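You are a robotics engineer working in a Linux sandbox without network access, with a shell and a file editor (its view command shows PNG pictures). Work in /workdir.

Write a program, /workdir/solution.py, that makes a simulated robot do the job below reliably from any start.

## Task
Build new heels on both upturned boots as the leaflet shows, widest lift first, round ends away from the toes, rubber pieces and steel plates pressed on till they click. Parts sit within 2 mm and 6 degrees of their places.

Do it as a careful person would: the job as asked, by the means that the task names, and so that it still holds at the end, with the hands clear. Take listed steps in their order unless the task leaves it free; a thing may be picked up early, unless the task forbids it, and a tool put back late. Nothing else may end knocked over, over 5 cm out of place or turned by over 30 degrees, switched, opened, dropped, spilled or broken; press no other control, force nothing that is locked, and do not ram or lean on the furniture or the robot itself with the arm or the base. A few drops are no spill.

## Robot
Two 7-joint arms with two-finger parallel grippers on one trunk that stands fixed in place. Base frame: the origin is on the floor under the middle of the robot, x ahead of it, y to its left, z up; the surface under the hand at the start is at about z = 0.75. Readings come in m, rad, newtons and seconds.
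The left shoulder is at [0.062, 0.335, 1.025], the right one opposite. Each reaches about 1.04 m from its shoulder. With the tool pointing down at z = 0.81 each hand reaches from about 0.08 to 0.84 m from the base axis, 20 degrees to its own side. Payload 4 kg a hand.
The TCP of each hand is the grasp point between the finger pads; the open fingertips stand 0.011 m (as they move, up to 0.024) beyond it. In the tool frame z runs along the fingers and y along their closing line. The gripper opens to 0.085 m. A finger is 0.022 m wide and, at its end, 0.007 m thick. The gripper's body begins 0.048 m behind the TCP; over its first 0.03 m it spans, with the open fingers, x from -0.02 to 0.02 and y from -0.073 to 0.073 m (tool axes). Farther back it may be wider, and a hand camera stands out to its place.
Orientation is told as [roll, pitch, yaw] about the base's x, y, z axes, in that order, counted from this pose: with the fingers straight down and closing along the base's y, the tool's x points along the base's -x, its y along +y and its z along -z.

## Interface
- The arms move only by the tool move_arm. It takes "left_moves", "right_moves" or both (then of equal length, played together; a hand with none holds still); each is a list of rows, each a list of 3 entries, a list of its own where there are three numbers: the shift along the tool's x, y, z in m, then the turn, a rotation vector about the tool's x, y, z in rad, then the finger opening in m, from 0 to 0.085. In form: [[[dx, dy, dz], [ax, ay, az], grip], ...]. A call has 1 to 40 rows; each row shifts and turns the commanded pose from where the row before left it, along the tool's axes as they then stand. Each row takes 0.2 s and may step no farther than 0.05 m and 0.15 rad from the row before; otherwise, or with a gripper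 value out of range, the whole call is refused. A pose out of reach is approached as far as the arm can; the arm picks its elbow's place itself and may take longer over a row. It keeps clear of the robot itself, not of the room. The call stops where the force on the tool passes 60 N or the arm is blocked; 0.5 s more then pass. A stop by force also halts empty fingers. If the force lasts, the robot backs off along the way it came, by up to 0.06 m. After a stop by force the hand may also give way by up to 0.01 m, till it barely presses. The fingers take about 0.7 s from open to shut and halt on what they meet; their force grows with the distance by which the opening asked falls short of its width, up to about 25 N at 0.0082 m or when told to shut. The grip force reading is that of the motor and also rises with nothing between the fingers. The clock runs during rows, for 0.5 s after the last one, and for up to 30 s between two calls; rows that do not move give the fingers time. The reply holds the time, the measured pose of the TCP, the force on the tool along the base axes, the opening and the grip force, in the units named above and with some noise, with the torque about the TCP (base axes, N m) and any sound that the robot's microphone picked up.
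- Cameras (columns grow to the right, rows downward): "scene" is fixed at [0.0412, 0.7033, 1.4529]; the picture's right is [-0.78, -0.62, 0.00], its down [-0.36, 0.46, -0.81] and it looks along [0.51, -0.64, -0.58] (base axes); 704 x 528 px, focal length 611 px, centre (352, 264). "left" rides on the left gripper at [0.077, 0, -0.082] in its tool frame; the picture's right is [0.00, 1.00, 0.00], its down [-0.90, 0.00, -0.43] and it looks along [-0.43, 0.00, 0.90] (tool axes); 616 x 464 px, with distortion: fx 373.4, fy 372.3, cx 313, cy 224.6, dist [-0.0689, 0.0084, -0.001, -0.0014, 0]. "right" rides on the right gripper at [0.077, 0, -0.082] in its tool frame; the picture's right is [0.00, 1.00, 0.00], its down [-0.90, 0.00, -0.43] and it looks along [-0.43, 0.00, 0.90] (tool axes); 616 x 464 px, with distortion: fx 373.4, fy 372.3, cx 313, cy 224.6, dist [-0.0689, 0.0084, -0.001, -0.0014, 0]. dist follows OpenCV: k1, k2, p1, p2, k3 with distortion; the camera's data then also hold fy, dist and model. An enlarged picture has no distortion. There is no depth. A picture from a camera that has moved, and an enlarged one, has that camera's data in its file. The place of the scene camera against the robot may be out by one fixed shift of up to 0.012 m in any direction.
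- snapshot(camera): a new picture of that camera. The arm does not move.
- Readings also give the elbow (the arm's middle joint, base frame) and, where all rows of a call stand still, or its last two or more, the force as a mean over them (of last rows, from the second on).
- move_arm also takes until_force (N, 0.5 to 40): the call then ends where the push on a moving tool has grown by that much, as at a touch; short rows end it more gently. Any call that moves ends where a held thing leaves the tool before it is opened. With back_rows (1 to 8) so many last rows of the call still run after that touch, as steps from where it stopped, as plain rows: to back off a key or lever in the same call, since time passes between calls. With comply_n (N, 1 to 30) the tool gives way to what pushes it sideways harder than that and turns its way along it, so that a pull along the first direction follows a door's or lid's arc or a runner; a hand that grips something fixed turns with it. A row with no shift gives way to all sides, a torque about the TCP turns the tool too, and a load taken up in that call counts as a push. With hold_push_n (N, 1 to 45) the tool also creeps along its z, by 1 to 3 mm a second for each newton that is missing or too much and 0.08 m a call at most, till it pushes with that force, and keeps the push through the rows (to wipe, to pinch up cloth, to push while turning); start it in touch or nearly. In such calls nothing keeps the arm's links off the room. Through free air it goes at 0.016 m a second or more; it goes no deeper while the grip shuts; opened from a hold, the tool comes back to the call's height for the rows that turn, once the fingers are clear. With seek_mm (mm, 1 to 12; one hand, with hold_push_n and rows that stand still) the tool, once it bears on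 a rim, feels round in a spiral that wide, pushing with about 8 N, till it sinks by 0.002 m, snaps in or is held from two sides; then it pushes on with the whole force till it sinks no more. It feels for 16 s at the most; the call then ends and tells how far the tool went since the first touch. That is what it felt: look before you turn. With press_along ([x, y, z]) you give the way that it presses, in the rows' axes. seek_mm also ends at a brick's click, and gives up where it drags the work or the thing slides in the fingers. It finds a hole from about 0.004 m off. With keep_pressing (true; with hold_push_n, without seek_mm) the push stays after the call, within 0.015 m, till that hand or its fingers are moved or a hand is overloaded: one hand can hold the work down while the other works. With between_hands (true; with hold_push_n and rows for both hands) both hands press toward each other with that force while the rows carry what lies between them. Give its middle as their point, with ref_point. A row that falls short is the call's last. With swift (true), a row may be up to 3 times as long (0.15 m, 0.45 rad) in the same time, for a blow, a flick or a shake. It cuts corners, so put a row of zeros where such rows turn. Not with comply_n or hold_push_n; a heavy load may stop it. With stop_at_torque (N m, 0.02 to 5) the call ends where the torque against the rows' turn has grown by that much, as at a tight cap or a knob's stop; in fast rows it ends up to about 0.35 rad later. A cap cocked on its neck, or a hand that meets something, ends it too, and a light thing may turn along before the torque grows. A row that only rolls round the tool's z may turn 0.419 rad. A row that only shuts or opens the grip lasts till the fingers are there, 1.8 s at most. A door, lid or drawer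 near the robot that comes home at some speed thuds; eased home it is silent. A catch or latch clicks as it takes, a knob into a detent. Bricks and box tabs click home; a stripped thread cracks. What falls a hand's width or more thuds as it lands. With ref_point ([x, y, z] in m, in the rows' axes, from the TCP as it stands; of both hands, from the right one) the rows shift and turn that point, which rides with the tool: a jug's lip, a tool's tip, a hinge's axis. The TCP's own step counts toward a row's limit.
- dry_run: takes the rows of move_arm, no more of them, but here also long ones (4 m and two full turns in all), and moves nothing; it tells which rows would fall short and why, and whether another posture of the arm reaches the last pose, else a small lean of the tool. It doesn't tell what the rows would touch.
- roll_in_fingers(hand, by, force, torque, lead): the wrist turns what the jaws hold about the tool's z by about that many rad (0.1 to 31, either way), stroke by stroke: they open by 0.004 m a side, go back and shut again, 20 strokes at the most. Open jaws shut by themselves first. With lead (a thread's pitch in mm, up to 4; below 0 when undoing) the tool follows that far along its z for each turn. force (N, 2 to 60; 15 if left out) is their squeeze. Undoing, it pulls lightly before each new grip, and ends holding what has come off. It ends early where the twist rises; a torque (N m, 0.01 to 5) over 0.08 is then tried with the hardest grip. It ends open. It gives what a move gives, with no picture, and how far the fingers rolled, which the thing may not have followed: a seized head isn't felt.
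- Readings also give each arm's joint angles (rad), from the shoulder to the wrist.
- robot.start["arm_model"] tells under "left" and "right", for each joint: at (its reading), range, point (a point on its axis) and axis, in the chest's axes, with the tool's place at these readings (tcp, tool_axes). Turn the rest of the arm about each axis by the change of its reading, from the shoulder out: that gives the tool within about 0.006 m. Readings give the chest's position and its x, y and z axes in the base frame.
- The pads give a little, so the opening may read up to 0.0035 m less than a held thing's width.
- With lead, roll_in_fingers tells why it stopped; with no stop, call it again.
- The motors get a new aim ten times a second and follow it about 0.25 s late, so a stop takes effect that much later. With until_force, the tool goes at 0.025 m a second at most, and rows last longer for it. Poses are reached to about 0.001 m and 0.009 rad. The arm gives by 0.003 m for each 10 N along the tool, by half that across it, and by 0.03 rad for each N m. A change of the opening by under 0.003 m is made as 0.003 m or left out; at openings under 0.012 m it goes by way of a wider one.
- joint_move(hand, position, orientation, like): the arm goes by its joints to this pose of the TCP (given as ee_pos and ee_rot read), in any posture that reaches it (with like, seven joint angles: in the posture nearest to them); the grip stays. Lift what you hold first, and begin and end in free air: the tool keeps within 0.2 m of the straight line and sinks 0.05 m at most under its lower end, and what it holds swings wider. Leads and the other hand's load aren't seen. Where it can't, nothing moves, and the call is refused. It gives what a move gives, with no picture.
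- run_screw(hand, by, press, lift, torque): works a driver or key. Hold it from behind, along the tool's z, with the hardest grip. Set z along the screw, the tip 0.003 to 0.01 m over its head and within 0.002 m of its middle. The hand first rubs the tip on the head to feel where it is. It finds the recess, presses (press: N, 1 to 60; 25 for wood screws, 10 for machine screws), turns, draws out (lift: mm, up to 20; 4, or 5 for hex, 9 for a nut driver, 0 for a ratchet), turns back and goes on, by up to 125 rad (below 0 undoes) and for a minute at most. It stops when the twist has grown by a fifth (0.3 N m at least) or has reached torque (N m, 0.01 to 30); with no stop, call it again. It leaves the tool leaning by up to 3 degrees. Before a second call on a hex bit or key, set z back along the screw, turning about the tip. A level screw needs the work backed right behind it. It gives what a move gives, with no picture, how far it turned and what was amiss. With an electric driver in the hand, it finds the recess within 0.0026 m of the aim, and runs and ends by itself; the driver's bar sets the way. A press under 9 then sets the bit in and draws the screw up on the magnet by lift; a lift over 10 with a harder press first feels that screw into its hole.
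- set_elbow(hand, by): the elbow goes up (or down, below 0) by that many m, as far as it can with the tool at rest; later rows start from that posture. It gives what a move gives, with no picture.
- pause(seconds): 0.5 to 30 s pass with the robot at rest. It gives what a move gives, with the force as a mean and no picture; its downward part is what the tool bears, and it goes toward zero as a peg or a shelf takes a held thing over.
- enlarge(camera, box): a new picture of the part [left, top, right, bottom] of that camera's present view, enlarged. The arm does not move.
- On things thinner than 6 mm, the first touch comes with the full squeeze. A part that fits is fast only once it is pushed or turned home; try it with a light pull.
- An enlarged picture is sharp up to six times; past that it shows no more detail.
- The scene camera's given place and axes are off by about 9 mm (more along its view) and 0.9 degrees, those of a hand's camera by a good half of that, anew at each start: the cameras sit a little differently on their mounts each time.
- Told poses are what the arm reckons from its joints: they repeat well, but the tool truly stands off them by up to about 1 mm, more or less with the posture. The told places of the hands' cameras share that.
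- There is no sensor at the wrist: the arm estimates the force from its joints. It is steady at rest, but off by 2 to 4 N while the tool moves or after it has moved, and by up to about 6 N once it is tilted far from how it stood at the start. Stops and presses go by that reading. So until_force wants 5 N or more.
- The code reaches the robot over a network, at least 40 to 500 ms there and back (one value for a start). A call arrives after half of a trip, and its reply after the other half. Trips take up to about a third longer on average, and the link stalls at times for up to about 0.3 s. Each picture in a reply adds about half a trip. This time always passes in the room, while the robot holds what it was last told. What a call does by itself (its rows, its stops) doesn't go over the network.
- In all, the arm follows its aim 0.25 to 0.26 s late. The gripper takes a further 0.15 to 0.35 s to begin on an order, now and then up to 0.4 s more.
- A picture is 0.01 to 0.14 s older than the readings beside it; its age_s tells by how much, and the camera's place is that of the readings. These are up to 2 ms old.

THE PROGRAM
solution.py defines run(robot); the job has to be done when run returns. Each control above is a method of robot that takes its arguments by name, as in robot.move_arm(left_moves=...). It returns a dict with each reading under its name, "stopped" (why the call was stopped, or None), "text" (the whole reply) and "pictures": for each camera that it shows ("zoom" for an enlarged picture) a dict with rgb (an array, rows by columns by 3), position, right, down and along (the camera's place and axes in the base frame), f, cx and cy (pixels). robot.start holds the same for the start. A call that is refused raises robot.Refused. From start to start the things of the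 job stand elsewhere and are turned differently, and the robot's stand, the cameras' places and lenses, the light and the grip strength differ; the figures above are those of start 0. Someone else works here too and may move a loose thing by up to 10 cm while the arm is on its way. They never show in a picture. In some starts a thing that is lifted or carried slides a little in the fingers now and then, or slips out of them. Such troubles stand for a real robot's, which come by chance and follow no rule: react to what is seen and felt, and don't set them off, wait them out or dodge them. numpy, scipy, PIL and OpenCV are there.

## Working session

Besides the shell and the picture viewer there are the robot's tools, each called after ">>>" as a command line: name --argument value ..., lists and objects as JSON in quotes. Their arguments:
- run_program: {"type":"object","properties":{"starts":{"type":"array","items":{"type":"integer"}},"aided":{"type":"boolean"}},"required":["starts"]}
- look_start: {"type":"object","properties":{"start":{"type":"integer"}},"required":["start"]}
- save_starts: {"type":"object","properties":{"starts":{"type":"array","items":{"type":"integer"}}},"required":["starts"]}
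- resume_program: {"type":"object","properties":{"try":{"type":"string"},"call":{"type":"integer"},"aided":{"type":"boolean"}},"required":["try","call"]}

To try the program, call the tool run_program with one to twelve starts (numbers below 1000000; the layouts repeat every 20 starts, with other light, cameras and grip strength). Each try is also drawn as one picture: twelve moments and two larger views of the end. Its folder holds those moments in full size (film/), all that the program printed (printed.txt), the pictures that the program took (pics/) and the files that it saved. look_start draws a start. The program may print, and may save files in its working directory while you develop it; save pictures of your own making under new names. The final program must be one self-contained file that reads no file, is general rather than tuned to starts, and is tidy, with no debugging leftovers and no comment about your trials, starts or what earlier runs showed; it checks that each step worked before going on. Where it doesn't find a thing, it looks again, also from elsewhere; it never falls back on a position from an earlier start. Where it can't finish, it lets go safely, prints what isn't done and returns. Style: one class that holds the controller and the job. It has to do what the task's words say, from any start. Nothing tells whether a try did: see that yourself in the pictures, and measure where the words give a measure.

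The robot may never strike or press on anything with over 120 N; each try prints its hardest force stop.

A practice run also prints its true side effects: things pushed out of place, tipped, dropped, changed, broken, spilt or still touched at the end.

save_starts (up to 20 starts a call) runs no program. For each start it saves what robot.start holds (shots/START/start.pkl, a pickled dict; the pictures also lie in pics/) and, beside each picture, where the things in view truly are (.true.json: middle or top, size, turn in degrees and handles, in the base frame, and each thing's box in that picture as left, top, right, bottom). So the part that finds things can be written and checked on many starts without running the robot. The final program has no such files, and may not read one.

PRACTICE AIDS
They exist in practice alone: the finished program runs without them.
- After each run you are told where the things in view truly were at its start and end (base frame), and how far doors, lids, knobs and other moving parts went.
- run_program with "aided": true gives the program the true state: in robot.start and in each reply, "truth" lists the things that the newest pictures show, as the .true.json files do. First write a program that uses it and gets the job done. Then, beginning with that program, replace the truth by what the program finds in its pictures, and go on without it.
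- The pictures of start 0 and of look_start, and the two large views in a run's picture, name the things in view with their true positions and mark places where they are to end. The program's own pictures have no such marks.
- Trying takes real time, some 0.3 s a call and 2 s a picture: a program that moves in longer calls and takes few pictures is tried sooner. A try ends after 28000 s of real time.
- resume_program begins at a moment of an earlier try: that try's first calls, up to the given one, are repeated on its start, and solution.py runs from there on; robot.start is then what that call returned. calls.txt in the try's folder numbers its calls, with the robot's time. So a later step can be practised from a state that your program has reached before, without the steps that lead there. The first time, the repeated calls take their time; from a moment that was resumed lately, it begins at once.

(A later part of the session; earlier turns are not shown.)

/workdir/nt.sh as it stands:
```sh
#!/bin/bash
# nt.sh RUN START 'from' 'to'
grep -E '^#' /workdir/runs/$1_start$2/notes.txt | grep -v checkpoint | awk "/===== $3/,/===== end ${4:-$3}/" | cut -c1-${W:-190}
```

>>> run_program --starts '[5300,5302,5303,5307,5309,5311,5315,5317]' --aided true

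```text
start 5300: the program ran to its end; ended at 778 s after 502 calls; force stops 0; side effects: none; picture: runs/021_start5300/film.png
truly, at the start (base frame, m): wide heel lift middle [0.348, 0.2, 0.772], turned -84.0 degrees; medium heel lift middle [0.349, 0.295, 0.772], turned -90.0 degrees; narrow heel lift middle [0.45, 0.2, 0.772], turned -96.0 degrees; wide heel lift middle [0.348, -0.17, 0.772], turned -96.0 degrees; medium heel lift middle [0.349, -0.265, 0.772], turned -90.0 degrees; narrow heel lift middle [0.45, -0.17, 0.772], turned -84.0 degrees; rubber top piece middle [0.45, 0.295, 0.773], turned -90.0 degrees; steel heel plate middle [0.546, 0.247, 0.768], turned -90.0 degrees; rubber top piece middle [0.45, -0.265, 0.773], turned -90.0 degrees; steel heel plate middle [0.546, -0.217, 0.768], turned -90.0 degrees; boot last stand middle [0.562, 0.015, 0.853], turned -90.0 degrees; heeling board middle [0.495, 0.015, 0.759], turned -90.0 degrees
truly, at the end (base frame, m): wide heel lift middle [0.469, 0.077, 0.926], turned -90.0 degrees; medium heel lift middle [0.469, 0.077, 0.932], turned -90.0 degrees; narrow heel lift middle [0.47, 0.077, 0.938], turned -90.0 degrees; wide heel lift middle [0.469, -0.047, 0.926], turned -90.0 degrees; medium heel lift middle [0.469, -0.047, 0.932], turned -90.0 degrees; narrow heel lift middle [0.47, -0.047, 0.938], turned -90.0 degrees; rubber top piece middle [0.47, 0.077, 0.945], turned -90.0 degrees; steel heel plate middle [0.451, 0.077, 0.949], turned -90.0 degrees; rubber top piece middle [0.47, -0.047, 0.945], turned -90.0 degrees; yellow duster middle [0.398, 0.479, 0.767], its own corners [[0.306, 0.513, 0.751], [0.308, 0.43, 0.759], [0.49, 0.477, 0.751], [0.409, 0.585, 0.751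]], 28% lying open; beige rag middle [0.442, -0.469, 0.767], its own corners [[0.453, -0.475, 0.753], [0.525, -0.516, 0.753], [0.375, -0.571, 0.757], [0.37, -0.429, 0.753]], 38% lying open; black polish lid middle [0.61, 0.41, 0.764], turned -80.0 degrees; black-bristled shoe brush middle [0.581, -0.43, 0.768], turned -108.0 degrees; boot last stand middle [0.562, 0.015, 0.853], turned -90.0 degrees; canvas white lid middle [0.6, 0.51, 0.764], turned -105.0 degrees; heeling board middle [0.495, 0.015, 0.759], turned -90.0 degrees
Trying again: dropped.
Trying again: the right wide lift lies badly in the fingers.
Trying again: dropped.
Both heels are built.

start 5302: the program ran to its end; ended at 933 s after 542 calls; force stops 0; side effects: none; picture: runs/021_start5302/film.png
truly, at the start (base frame, m): wide heel lift middle [0.348, 0.3, 0.772], turned -84.0 degrees; medium heel lift middle [0.349, 0.395, 0.772], turned -90.0 degrees; narrow heel lift middle [0.45, 0.3, 0.772], turned -96.0 degrees; wide heel lift middle [0.348, -0.07, 0.772], turned -96.0 degrees; medium heel lift middle [0.349, -0.165, 0.772], turned -90.0 degrees; narrow heel lift middle [0.449, -0.07, 0.772], turned -84.0 degrees; rubber top piece middle [0.45, 0.395, 0.773], turned -90.0 degrees; steel heel plate middle [0.546, 0.347, 0.768], turned -90.0 degrees; rubber top piece middle [0.45, -0.165, 0.773], turned -90.0 degrees; steel heel plate middle [0.546, -0.117, 0.768], turned -90.0 degrees; black polish lid middle [0.61, 0.51, 0.764], turned -80.0 degrees; yellow duster middle [0.399, 0.579, 0.767], its own corners [[0.306, 0.613, 0.751], [0.309, 0.53, 0.759], [0.49, 0.577, 0.751], [0.409, 0.684, 0.751]], 28% lying open; boot last stand middle [0.562, 0.115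, 0.853], turned -90.0 degrees; canvas white lid middle [0.6, 0.61, 0.764], turned -105.0 degrees; brown polish lid middle [0.7, 0.57, 0.764], turned -60.0 degrees; brown polish tin middle [0.7, 0.57, 0.758], turned -60.0 degrees
truly, at the end (base frame, m): wide heel lift middle [0.469, 0.177, 0.926], turned -91.0 degrees; narrow heel lift middle [0.47, 0.177, 0.938], turned -91.0 degrees; wide heel lift middle [0.468, 0.053, 0.926], turned -91.0 degrees; medium heel lift middle [0.469, 0.053, 0.932], turned -91.0 degrees; narrow heel lift middle [0.47, 0.053, 0.938], turned -91.0 degrees; rubber top piece middle [0.47, 0.177, 0.945], turned -90.0 degrees; steel heel plate middle [0.451, 0.177, 0.949], turned -91.0 degrees; rubber top piece middle [0.47, 0.053, 0.945], turned -90.0 degrees; yellow duster middle [0.399, 0.579, 0.767], its own corners [[0.306, 0.613, 0.751], [0.309, 0.53, 0.759], [0.49, 0.577, 0.751], [0.409, 0.684, 0.751]], 28% lying open; beige rag middle [0.442, -0.369, 0.767], its own corners [[0.453, -0.375, 0.753], [0.525, -0.416, 0.753], [0.374, -0.472, 0.757], [0.37, -0.329, 0.753]], 38% lying open; black-bristled shoe brush middle [0.581, -0.331, 0.768], turned -108.0 degrees; black polish lid middle [0.61, 0.51, 0.764], turned -80.0 degrees; boot last stand middle [0.562, 0.115, 0.853], turned -90.0 degrees; heeling board middle [0.495, 0.115, 0.759], turned -90.0 degrees; brown polish lid middle [0.7, 0.57, 0.764], turned -60.0 degrees
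Trying again: dropped.
Trying again: the left wide lift lies badly in the fingers.
Trying again: dropped.
Both heels are built.

start 5303: the program ran to its end; ended at 814 s after 489 calls; force stops 0; side effects: none; picture: runs/021_start5303/film.png
truly, at the start (base frame, m): wide heel lift middle [0.448, 0.15, 0.772], turned -84.0 degrees; medium heel lift middle [0.449, 0.245, 0.772], turned -90.0 degrees; narrow heel lift middle [0.55, 0.15, 0.772], turned -96.0 degrees; wide heel lift middle [0.448, -0.22, 0.772], turned -96.0 degrees; medium heel lift middle [0.449, -0.315, 0.772], turned -90.0 degrees; narrow heel lift middle [0.549, -0.22, 0.772], turned -84.0 degrees; rubber top piece middle [0.55, 0.245, 0.773], turned -90.0 degrees; steel heel plate middle [0.646, 0.197, 0.768], turned -90.0 degrees; rubber top piece middle [0.55, -0.315, 0.773], turned -90.0 degrees; steel heel plate middle [0.646, -0.267, 0.768], turned -90.0 degrees; boot last stand middle [0.662, -0.035, 0.853], turned -90.0 degrees; heeling board middle [0.595, -0.035, 0.759], turned -90.0 degrees
truly, at the end (base frame, m): wide heel lift middle [0.569, 0.027, 0.926], turned -90.0 degrees; medium heel lift middle [0.57, 0.026, 0.932], turned -90.0 degrees; narrow heel lift middle [0.57, 0.027, 0.938], turned -90.0 degrees; wide heel lift middle [0.569, -0.097, 0.926], turned -90.0 degrees; medium heel lift middle [0.569, -0.097, 0.932], turned -90.0 degrees; narrow heel lift middle [0.57, -0.097, 0.938], turned -90.0 degrees; rubber top piece middle [0.57, 0.027, 0.945], turned -91.0 degrees; steel heel plate middle [0.551, 0.027, 0.949], turned -91.0 degrees; rubber top piece middle [0.57, -0.097, 0.945], turned -90.0 degrees; steel heel plate middle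 [0.551, -0.097, 0.949], turned -90.0 degrees; yellow duster middle [0.498, 0.429, 0.767], its own corners [[0.406, 0.463, 0.751], [0.409, 0.38, 0.759], [0.59, 0.427, 0.751], [0.509, 0.534, 0.751]], 28% lying open; beige rag middle [0.542, -0.519, 0.767], its own corners [[0.553, -0.525, 0.753], [0.625, -0.566, 0.753], [0.474, -0.622, 0.757], [0.47, -0.479, 0.753]], 38% lying open; black-bristled shoe brush middle [0.681, -0.481, 0.768], turned -108.0 degrees; black polish lid middle [0.71, 0.36, 0.764], turned -80.0 degrees; boot last stand middle [0.662, -0.035, 0.853], turned -90.0 degrees; canvas white lid middle [0.7, 0.46, 0.764], turned -105.0 degrees
Trying again: dropped.
Trying again: the left medium lift lies badly in the fingers.
Trying again: a piece slipped out of the fingers.
Both heels are built.

start 5307: the program ran to its end; ended at 954 s after 559 calls; force stops 0; side effects: none; picture: runs/021_start5307/film.png
truly, at the start (base frame, m): wide heel lift middle [0.298, 0.2, 0.772], turned -84.0 degrees; medium heel lift middle [0.299, 0.295, 0.772], turned -90.0 degrees; narrow heel lift middle [0.4, 0.2, 0.772], turned -96.0 degrees; wide heel lift middle [0.298, -0.17, 0.772], turned -96.0 degrees; medium heel lift middle [0.299, -0.265, 0.772], turned -90.0 degrees; narrow heel lift middle [0.399, -0.17, 0.772], turned -84.0 degrees; rubber top piece middle [0.4, 0.295, 0.773], turned -90.0 degrees; steel heel plate middle [0.496, 0.247, 0.768], turned -90.0 degrees; rubber top piece middle [0.4, -0.265, 0.773], turned -90.0 degrees; steel heel plate middle [0.496, -0.217, 0.768], turned -90.0 degrees; boot last stand middle [0.512, 0.015, 0.853], turned -90.0 degrees; heeling board middle [0.445, 0.015, 0.759], turned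 -90.0 degrees
truly, at the end (base frame, m): wide heel lift middle [0.419, 0.077, 0.926], turned -91.0 degrees; medium heel lift middle [0.419, 0.077, 0.932], turned -90.0 degrees; narrow heel lift middle [0.42, 0.077, 0.938], turned -90.0 degrees; wide heel lift middle [0.419, -0.047, 0.926], turned -90.0 degrees; medium heel lift middle [0.419, -0.047, 0.932], turned -90.0 degrees; narrow heel lift middle [0.42, -0.047, 0.938], turned -89.0 degrees; rubber top piece middle [0.42, 0.077, 0.945], turned -90.0 degrees; steel heel plate middle [0.401, 0.077, 0.949], turned -89.0 degrees; rubber top piece middle [0.42, -0.047, 0.945], turned -89.0 degrees; yellow duster middle [0.349, 0.479, 0.767], its own corners [[0.256, 0.513, 0.751], [0.259, 0.43, 0.759], [0.44, 0.477, 0.751], [0.359, 0.584, 0.751]], 28% lying open; beige rag middle [0.392, -0.469, 0.767], its own corners [[0.403, -0.475, 0.753], [0.475, -0.516, 0.753], [0.324, -0.572, 0.757], [0.32, -0.429, 0.753]], 38% lying open; black-bristled shoe brush middle [0.531, -0.431, 0.768], turned -108.0 degrees; boot last stand middle [0.512, 0.015, 0.853], turned -90.0 degrees; canvas white lid middle [0.55, 0.51, 0.764], turned -105.0 degrees; canvas white tin middle [0.55, 0.51, 0.758], turned -105.0 degrees; heeling board middle [0.445, 0.015, 0.759], turned -90.0 degrees
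Trying again: dropped.
Trying again: the right medium lift lies badly in the fingers.
Trying again: dropped.
Trying again: the right narrow lift lies badly in the fingers.
Trying again: the right steel plate is no longer between the fingers.
Both heels are built.

start 5309: the program ran to its end; ended at 893 s after 562 calls; force stops 0; side effects: none; picture: runs/021_start5309/film.png
truly, at the start (base frame, m): wide heel lift middle [0.398, 0.3, 0.772], turned -84.0 degrees; medium heel lift middle [0.399, 0.395, 0.772], turned -90.0 degrees; narrow heel lift middle [0.5, 0.3, 0.772], turned -96.0 degrees; wide heel lift middle [0.398, -0.07, 0.772], turned -96.0 degrees; medium heel lift middle [0.399, -0.165, 0.772], turned -90.0 degrees; narrow heel lift middle [0.499, -0.07, 0.772], turned -84.0 degrees; rubber top piece middle [0.5, 0.395, 0.773], turned -90.0 degrees; steel heel plate middle [0.596, 0.347, 0.768], turned -90.0 degrees; rubber top piece middle [0.5, -0.165, 0.773], turned -90.0 degrees; steel heel plate middle [0.596, -0.117, 0.768], turned -90.0 degrees; boot last stand middle [0.612, 0.115, 0.853], turned -90.0 degrees
truly, at the end (base frame, m): wide heel lift middle [0.519, 0.177, 0.926], turned -90.0 degrees; medium heel lift middle [0.519, 0.177, 0.932], turned -90.0 degrees; narrow heel lift middle [0.52, 0.177, 0.938], turned -90.0 degrees; wide heel lift middle [0.519, 0.054, 0.926], turned -90.0 degrees; medium heel lift middle [0.52, 0.053, 0.932], turned -90.0 degrees; narrow heel lift middle [0.52, 0.053, 0.938], turned -90.0 degrees; rubber top piece middle [0.52, 0.177, 0.945], turned -90.0 degrees; steel heel plate middle [0.501, 0.177, 0.949], turned -91.0 degrees; rubber top piece middle [0.52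, 0.053, 0.945], turned -90.0 degrees; steel heel plate middle [0.501, 0.053, 0.949], turned -91.0 degrees; yellow duster middle [0.449, 0.579, 0.767], its own corners [[0.356, 0.613, 0.751], [0.359, 0.53, 0.759], [0.54, 0.577, 0.751], [0.459, 0.684, 0.751]], 28% lying open; beige rag middle [0.492, -0.369, 0.767], its own corners [[0.503, -0.375, 0.753], [0.575, -0.416, 0.753], [0.424, -0.472, 0.757], [0.42, -0.329, 0.753]], 38% lying open; black-bristled shoe brush middle [0.631, -0.331, 0.768], turned -108.0 degrees; black polish lid middle [0.66, 0.51, 0.764], turned -80.0 degrees; black polish tin middle [0.66, 0.51, 0.758], turned -80.0 degrees; boot last stand middle [0.612, 0.115, 0.853], turned -90.0 degrees
Trying again: dropped.
Searching on: a piece slipped out of the fingers.
Trying again: the left wide lift lies badly in the fingers.
Trying again: dropped.
Trying again: a piece slipped out of the fingers.
Trying again: the right steel plate lies badly in the fingers.
Both heels are built.

start 5311: the program ran to its end; ended at 828 s after 528 calls; force stops 0; side effects: none; picture: runs/021_start5311/film.png
truly, at the start (base frame, m): wide heel lift middle [0.348, 0.2, 0.772], turned -84.0 degrees; medium heel lift middle [0.349, 0.295, 0.772], turned -90.0 degrees; narrow heel lift middle [0.45, 0.2, 0.772], turned -96.0 degrees; wide heel lift middle [0.348, -0.17, 0.772], turned -96.0 degrees; medium heel lift middle [0.349, -0.265, 0.772], turned -90.0 degrees; narrow heel lift middle [0.449, -0.17, 0.772], turned -84.0 degrees; rubber top piece middle [0.45, 0.295, 0.773], turned -90.0 degrees; steel heel plate middle [0.546, 0.247, 0.768], turned -90.0 degrees; rubber top piece middle [0.45, -0.265, 0.773], turned -90.0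 degrees; steel heel plate middle [0.546, -0.217, 0.768], turned -90.0 degrees; boot last stand middle [0.562, 0.015, 0.853], turned -90.0 degrees; heeling board middle [0.495, 0.015, 0.759], turned -90.0 degrees
truly, at the end (base frame, m): wide heel lift middle [0.468, 0.077, 0.926], turned -89.0 degrees; narrow heel lift middle [0.47, 0.076, 0.938], turned -90.0 degrees; wide heel lift middle [0.469, -0.047, 0.926], turned -90.0 degrees; medium heel lift middle [0.469, -0.047, 0.932], turned -89.0 degrees; narrow heel lift middle [0.469, -0.047, 0.938], turned -89.0 degrees; rubber top piece middle [0.47, 0.077, 0.945], turned -90.0 degrees; steel heel plate middle [0.451, 0.077, 0.949], turned -90.0 degrees; rubber top piece middle [0.47, -0.047, 0.945], turned -90.0 degrees; steel heel plate middle [0.451, -0.047, 0.949], turned -90.0 degrees; yellow duster middle [0.399, 0.479, 0.767], its own corners [[0.306, 0.513, 0.751], [0.309, 0.43, 0.759], [0.49, 0.477, 0.751], [0.409, 0.584, 0.751]], 28% lying open; beige rag middle [0.442, -0.469, 0.767], its own corners [[0.453, -0.475, 0.753], [0.525, -0.516, 0.753], [0.374, -0.572, 0.757], [0.37, -0.429, 0.753]], 38% lying open; black-bristled shoe brush middle [0.581, -0.431, 0.768], turned -108.0 degrees; black polish lid middle [0.61, 0.41, 0.764], turned -80.0 degrees; black polish tin middle [0.61, 0.41, 0.758], turned -80.0 degrees; boot last stand middle [0.562, 0.015, 0.853], turned -90.0 degrees; canvas white lid middle [0.6, 0.51, 0.764], turned -105.0 degrees
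Trying again: dropped.
Trying again: the left wide lift lies badly in the fingers.
Trying again: dropped.
Trying again: the right medium lift lies badly in the fingers.
Both heels are built.

start 5315: the program ran to its end; ended at 714 s after 467 calls; force stops 0; side effects: none; picture: runs/021_start5315/film.png
truly, at the start (base frame, m): wide heel lift middle [0.448, 0.2, 0.772], turned -84.0 degrees; medium heel lift middle [0.449, 0.295, 0.772], turned -90.0 degrees; narrow heel lift middle [0.55, 0.2, 0.772], turned -96.0 degrees; wide heel lift middle [0.448, -0.17, 0.772], turned -96.0 degrees; medium heel lift middle [0.449, -0.265, 0.772], turned -90.0 degrees; narrow heel lift middle [0.549, -0.17, 0.772], turned -84.0 degrees; rubber top piece middle [0.55, 0.295, 0.773], turned -90.0 degrees; steel heel plate middle [0.646, 0.247, 0.768], turned -90.0 degrees; rubber top piece middle [0.55, -0.265, 0.773], turned -90.0 degrees; steel heel plate middle [0.646, -0.217, 0.768], turned -90.0 degrees; boot last stand middle [0.662, 0.015, 0.853], turned -90.0 degrees
truly, at the end (base frame, m): wide heel lift middle [0.569, 0.077, 0.926], turned -90.0 degrees; medium heel lift middle [0.57, 0.077, 0.932], turned -91.0 degrees; narrow heel lift middle [0.57, 0.077, 0.938], turned -91.0 degrees; wide heel lift middle [0.568, -0.048, 0.926], turned -89.0 degrees; medium heel lift middle [0.569, -0.048, 0.932], turned -89.0 degrees; narrow heel lift middle [0.57, -0.047, 0.938], turned -89.0 degrees; rubber top piece middle [0.57, 0.077, 0.945], turned -90.0 degrees; steel heel plate middle [0.551, 0.077, 0.949], turned -90.0 degrees; rubber top piece middle [0.57, -0.047, 0.945], turned -90.0 degrees; steel heel plate middle [0.551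, -0.047, 0.949], turned -90.0 degrees; yellow duster middle [0.499, 0.479, 0.767], its own corners [[0.406, 0.513, 0.751], [0.409, 0.43, 0.759], [0.59, 0.477, 0.751], [0.509, 0.584, 0.751]], 28% lying open; beige rag middle [0.542, -0.469, 0.767], its own corners [[0.553, -0.475, 0.753], [0.625, -0.516, 0.753], [0.474, -0.572, 0.757], [0.47, -0.429, 0.753]], 38% lying open; black-bristled shoe brush middle [0.681, -0.431, 0.768], turned -108.0 degrees; black polish lid middle [0.71, 0.41, 0.764], turned -80.0 degrees; black polish tin middle [0.71, 0.41, 0.758], turned -80.0 degrees; boot last stand middle [0.662, 0.015, 0.853], turned -90.0 degrees
Trying again: dropped.
Trying again: dropped.
Both heels are built.

start 5317: the program ran to its end; ended at 1479 s after 812 calls; force stops 0; side effects: hl plate1 is still touched; picture: runs/021_start5317/film.png
truly, at the start (base frame, m): wide heel lift middle [0.298, 0.2, 0.772], turned -84.0 degrees; medium heel lift middle [0.299, 0.295, 0.772], turned -90.0 degrees; narrow heel lift middle [0.4, 0.2, 0.772], turned -96.0 degrees; wide heel lift middle [0.298, -0.17, 0.772], turned -96.0 degrees; medium heel lift middle [0.299, -0.265, 0.772], turned -90.0 degrees; narrow heel lift middle [0.399, -0.17, 0.772], turned -84.0 degrees; rubber top piece middle [0.4, 0.295, 0.773], turned -90.0 degrees; steel heel plate middle [0.496, 0.247, 0.768], turned -90.0 degrees; rubber top piece middle [0.4, -0.265, 0.773], turned -90.0 degrees; steel heel plate middle [0.496, -0.217, 0.768], turned -90.0 degrees; boot last stand middle [0.512, 0.015, 0.853], turned -90.0 degrees; yellow duster middle [0.349, 0.479, 0.767], its own corners [[0.256, 0.513, 0.751], [0.259, 0.43, 0.759], [0.44, 0.477, 0.751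], [0.359, 0.584, 0.751]], 28% lying open; black polish lid middle [0.56, 0.41, 0.764], turned -80.0 degrees
truly, at the end (base frame, m): wide heel lift middle [0.419, 0.077, 0.926], turned -90.0 degrees; medium heel lift middle [0.42, 0.077, 0.932], turned -90.0 degrees; narrow heel lift middle [0.42, 0.077, 0.938], turned -90.0 degrees; wide heel lift middle [0.419, -0.046, 0.926], turned -90.0 degrees; medium heel lift middle [0.419, -0.047, 0.932], turned -90.0 degrees; narrow heel lift middle [0.42, -0.047, 0.938], turned 90.0 degrees; rubber top piece middle [0.42, 0.077, 0.945], turned -90.0 degrees; steel heel plate middle [0.401, 0.077, 0.949], turned -90.0 degrees; rubber top piece middle [0.42, -0.047, 0.945], turned -91.0 degrees; steel heel plate middle [0.306, -0.288, 1.039], turned -90.0 degrees; yellow duster middle [0.349, 0.479, 0.767], its own corners [[0.256, 0.513, 0.751], [0.259, 0.43, 0.759], [0.44, 0.477, 0.751], [0.359, 0.584, 0.751]], 28% lying open; beige rag middle [0.392, -0.469, 0.767], its own corners [[0.403, -0.475, 0.753], [0.475, -0.516, 0.753], [0.324, -0.572, 0.757], [0.32, -0.429, 0.753]], 38% lying open; black-bristled shoe brush middle [0.531, -0.431, 0.768], turned -108.0 degrees; boot last stand middle [0.512, 0.015, 0.853], turned -90.0 degrees; heeling board middle [0.445, 0.015, 0.759], turned -90.0 degrees
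Trying again: dropped.
Trying again: a piece slipped out of the fingers.
Trying again: the left narrow lift lies badly in the fingers.
Trying again: a piece slipped out of the fingers.
Trying again: dropped.
Trying again: the right narrow lift lies badly in the fingers.
Trying again: the right narrow lift lies badly in the fingers.
Trying again: dropped.
Trying again: dropped.
Trying again: the right steel plate had to be brought into the open.
The right steel plate is nowhere to be seen.
Stopped: a piece could not be fitted.
Not done on the right boot: steel plate
```

```bash
cd /workdir; W=160 ./nt.sh 021 5317 'right steel' | sed -n '/DROPPED/,$p' | head -28; grep -h -E "^#[0-9]+ (drag|dragged|no drag|push|pushed) " runs/021_start*/notes.txt | cut -c1-200; W=160 ./nt.sh 021 5307 'right steel' | head -14
```

```text
#595 DROPPED at row 4 7 <-104.7 -105.8 -102.1 | 179.7 -0.1 -90.0>
#596 TROUBLE dropped
#602    TRUTH right steel plate ([-109.0, 164.0, 4.0], -90, 32)
#602 search right [311.91 -210.87 765.00] steel plate q1.00 s1.00 c0.89 <323.2 -211.9 755.3 | 4.6 27.8 1.9>
#602 no grasp 0
#605 search right [311.65 -210.91 765.00] steel plate q0.96 s1.00 c0.91 <323.4 -211.3 762.9 | -0.2 -18.3 -0.1> steel plate q1.00 s1.00 c0.91 <323.4 -211.2 766.3
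#606 grasp 0.0030 <321.3 -211.3 782.2 | -0.0 28.6 -0.2>
#610 measured right steel plate q0.72 s1.00 c0.89 <323.4 -212.0 755.6 | 0.0 -0.0 0.1>
#611 unwinding right [2.61 -0.85 1.53 1.48 0.41 1.91 2.04] [0.41 0.30 0.00 1.60 0.00 1.20 2.71]
#612 unwound right [-0.09 0.42 -0.54 1.44 -0.01 1.79 2.69] None
#616 joint right steel plate q0.92 s1.00 c0.89 <322.9 -211.2 761.3 | 1.2 32.1 0.3> steel plate q0.92 s1.00 c0.89 <322.9 -211.2 761.3 | 1.2 32.1 0.3>
#616 located <-94.2 -164.3 -192.7 | 1.2 32.1 0.4>
#616 no grasp 0
#620 drag [312.46 -211.22 767.90] <310.4 -211.2 783.1 | 0.0 0.0 90.0> <-0.5 0.6 -0.2 | 0.1 0.1 0.3> 0.0157 0.0040
#621 dragged <0.7 0.6 0.1 | -0.3 0.0 -0.1> 0.0040 None
#623 TROUBLE the right steel plate had to be brought into the open
#628    TRUTH right steel plate ([-127.0, 184.0, 247.0], 0, 89)
#628 search right
#631    TRUTH right steel plate ([-141.0, 220.0, 247.0], 0, 89)
#631 search right [280.35 -297.78 765.00] steel plate q0.77 s0.66 c0.92 <272.6 -293.2 766.2 | -1.9 -19.8 96.9>
#632 grasp -0.0000 <273.1 -296.5 780.8 | 0.0 -14.3 -83.8>
#636    TRUTH right steel plate ([-112.0, 232.0, 73.0], 96, 89)
#636 measured right
#637 unwinding right [2.29 -0.68 0.93 1.98 0.58 1.84 0.22] [0.25 0.30 0.00 1.60 0.00 1.20 1.09]
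#638 unwound right [0.41 -0.16 -0.10 1.96 0.21 1.45 1.14] None
#642    TRUTH right steel plate ([-106.0, 276.0, 84.0], 96, 90)
#642 joint right
#642 leaning right
#620 drag [312.46 -211.22 767.90] <310.4 -211.2 783.1 | 0.0 0.0 90.0> <-0.5 0.6 -0.2 | 0.1 0.1 0.3> 0.0157 0.0040
#621 dragged <0.7 0.6 0.1 | -0.3 0.0 -0.1> 0.0040 None
#495 ===== right steel plate
#495 grasp -0.0020 <497.6 -220.6 792.3 | 0.0 0.0 89.2>
#499 measured right steel plate q0.91 s1.00 c0.95 <509.6 -220.0 778.0 | -0.0 -0.0 -1.3>
#499 located <95.3 -165.9 -180.4 | 0.0 0.0 0.0>
#499 grasp -0.0020 <494.8 -218.0 792.3 | 0.0 0.0 88.7>
#502 before grip steel plate q0.81 s1.00 c0.77 <509.3 -218.1 774.4 | 0.0 -0.0 -0.2> <-0.4 0.1 0.0 | 0.0 0.0 1.1>
#503 gripped 0.0184 0.0187 <-0.5 -13.6 -18.5 | 0.0 0.4 -88.9>
#504 gripped 0.0184 0.0187 <-0.5 -13.6 -18.5 | 0.0 0.4 -88.9>
#507 held right steel plate q0.93 s1.00 c0.82 <507.1 -215.4 800.7 | 0.3 0.3 -1.6> <0.5 -12.4 -18.5 | -0.0 0.4 -90.3> 0.0004
#507 pins [0.56 0.85]
#511 held right steel plate q0.93 s1.00 c0.86 <383.0 -35.9 991.1 | -0.2 0.0 -2.2> <-0.1 -12.2 -18.5 | -0.0 0.4 -91.2> 0.0004
#511 below right rubber piece q0.80 s0.99 c0.98 <414.2 -48.5 951.5 | -0.0 -0.1 -0.2> <-4.0 1.8 26.5 | -0.0 -0.1 1.1>
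#515 held right steel plate q0.93 s1.00 c0.82 <413.8 -51.1 968.9 | -1.9 -0.6 -0.4> <0.0 -12.0 -18.5 | -0.0 0.4 -91.3> 0.0004
#517 felt 0.0001 [-0.10 0.60 1.30]
```

```bash
cd /workdir && ls && wc -l core.py final_v1.py && cat mk.sh final.py x_drop3.py devtail.py
```

```text
__pycache__
base.py
c0.npy
cmp.py
core.py
core_v1.py
core_v2.py
core_v3.py
core_v4.py
core_v5.py
core_v6.py
core_v7.py
crops.py
devtail.py
final.py
final_v1.py
ld.py
lg.py
m0.py
m1.py
m2.py
m3.py
mk.sh
mont.py
nt.sh
pics
pm.py
replay.py
rp.py
runs
sh.py
shots
solution.py
st.py
start0
t.py
t_clutter.py
t_drag.py
t_face.py
t_find.py
t_patch.py
t_rest.py
t_rest2.py
t_rest3.py
t_scan.py
t_survey.py
t_tip.py
tr.py
v
x.py
x_drop.py
x_drop2.py
x_drop3.py
  1338 core.py
  1001 final_v1.py
  2339 total
#!/bin/bash
cd /workdir; cat core.py devtail.py $1 > solution.py; python3 -m py_compile solution.py
import re
s=open('/workdir/core.py').read()
s=s.replace('''    def note(self, *things):
        pass

''','')
s=''.join(l for l in s.splitlines(True) if not l.strip().startswith('self.note('))
assert 'note' not in s
open('/workdir/solution.py','w').write(s)
compile(s,'solution.py','exec')
for i,l in enumerate(s.splitlines(),1):
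    if len(l)>120: print(i,len(l),l.strip()[:60])
print(len(s.splitlines()),'lines')
import os
START = int(os.getcwd().split('start')[-1].split('_')[0])
rng = np.random.default_rng(START)
TRUE = {'wide lift': 'wide heel', 'medium lift': 'medium heel', 'narrow lift': 'narrow heel', 'rubber piece': 'rubber top', 'steel plate': 'steel heel'}
class Drop(Dev):
    """test only: lets a piece go on its way to the heel, once for each piece named in PLAN"""
    spot = None
    def note(self, *things):
        super().note(*things)
    def call(self, control, **a):
        r = super().call(control, **a)
        if control == 'snapshot' and 'truth' in r and getattr(self, 'watch', None):
            hand, piece = self.watch
            for t in r['truth']:
                if t['name'].startswith(TRUE[piece.name]) and (t['centre'][1] - (self.seat['left'][1, 3] + self.seat['right'][1, 3]) / 2) * SIDE[hand] > -0.03:
                    now = (np.round(1000 * (np.array(t['centre']) - np.r_[self.seat[hand][:2, 3], MAT_LEVEL]) * (1, SIDE[hand], 1)).tolist(), round(t['yaw']), round(t['tilt']))
                    if now != getattr(self, 'last', None): self.note('   TRUTH', hand, piece.name, str(now))
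                    self.last = now
        return r
    def send(self, hand, steps, **options):
        if self.spot is None:
            return super().send(hand, steps, **options)
        if len(steps) <= self.spot:
            self.spot -= len(steps)
            return super().send(hand, steps, **options)
        k = self.spot; self.spot = None
        steps = steps[:k + 3]
        rows = [[step[:3, 3].tolist(), turn_of(step).tolist(), float(self.grip[hand]) if i < k else min(self.width(hand) + 0.012, OPEN)] for i, step in enumerate(steps + [np.eye(4)] * 4)]
        self.call("move_arm", **{hand + "_moves": rows})
        self.note('DROPPED at row', k, len(steps), between(self.seat[hand], self.tool(hand)))
        self.set_grip(hand, 0)
        self.watch = hand, self.held[hand][0]
        raise Trouble('dropped')
    def carry(self, hand, piece, target):
        key = hand, piece.name
        self.dropped = getattr(self, 'dropped', ())
        if START >= 5000 and key not in self.dropped and rng.uniform() < 0.6:
            if rng.uniform() < 0.6:
                target = frame((rng.uniform(-0.02, 0.015), SIDE[hand] * rng.uniform(-0.005, 0.04), 0)) @ target
                self.spot = 99
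            else:
                self.spot = int(rng.integers(0, 10))
        self.dropped += (key,)
        super().carry(hand, piece, target)
        if self.spot is not None:
            self.spot = 0
            self.send(hand, [])
        self.spot = None
    def add_layer(self, hand, piece):
        self.watch = None
        self.note('=====', hand, piece.name)
        super().add_layer(hand, piece)
        self.note('===== end', hand, piece.name, self.done[hand])
def run(robot):
    global _out
    _out = open('notes.txt', 'w')
    if RESUME:
        folder = '/workdir/runs/' + RESUME[0]
        robot.start = _pk.load(open(folder + '/log.pkl', 'rb'))[2]
        log = _Log(robot); log.n = RESUME[1]
        c = Drop(log)
        vars(c).update(_pk.load(open(folder + '/ck%d.pkl' % RESUME[1], 'rb')))
        c.state = log.pause(seconds=0.5)
        return c.build()
    Drop(_Log(robot)).run()


import pickle as _pk
def _fmt(t):
    if isinstance(t, SimpleNamespace) and hasattr(t, 'quality'):
        return '%s q%.2f s%.2f c%.2f %s' % (t.piece.name, t.quality, t.seen, t.likeness, _fmt(t.pose))
    if isinstance(t, np.ndarray) and t.shape == (4, 4):
        return '<%.1f %.1f %.1f | %.1f %.1f %.1f>' % (*(t[:3, 3] * 1000), *np.degrees(Rotation.from_matrix(t[:3, :3]).as_euler('xyz')))
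    if isinstance(t, (np.ndarray, list)) and len(t) and not isinstance(t[0], str):
        return '[' + ' '.join('%.2f' % x for x in np.ravel(t)) + ']'
    if isinstance(t, float): return '%.4f' % t
    return str(t)[:300]
class _Log:
    def __init__(s, robot):
        s._r = robot; s.start = robot.start; s.Refused = robot.Refused; s.n = 0
        s.f = open('log.pkl', 'wb'); _pk.dump(('start', {}, dict(robot.start)), s.f)
    def __getattr__(s, k):
        def call(**a):
            r = getattr(s._r, k)(**a); s.n += 1
            _pk.dump((k, a, dict(r)), s.f); s.f.flush()
            return r
        return call
class Dev(Cobbler):
    def note(self, *things):
        print('#%d' % self.robot.n, *[_fmt(t) for t in things], file=_out, flush=True)
    def locate(self, hand, piece, *a, **k):
        self.checkpoint()
        return super().locate(hand, piece, *a, **k)
    def checkpoint(self):
        _pk.dump({k: v for k, v in vars(self).items() if k not in ('robot', 'state')}, open('ck%d.pkl' % self.robot.n, 'wb'))
        self.note('checkpoint')
RESUME = None
def run(robot):
    global _out
    _out = open('notes.txt', 'w')
    if RESUME:
        import glob
        folder = '/workdir/runs/' + RESUME[0]
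        start = _pk.load(open(folder + '/log.pkl', 'rb'))[2]
        now = robot.start
        robot.start = start
        log = _Log(robot); log.n = RESUME[1]
        c = Dev(log)
        vars(c).update(_pk.load(open(folder + '/ck%d.pkl' % RESUME[1], 'rb')))
        c.state = log.pause(seconds=0.5)
        return c.build()
    Dev(_Log(robot)).run()
```

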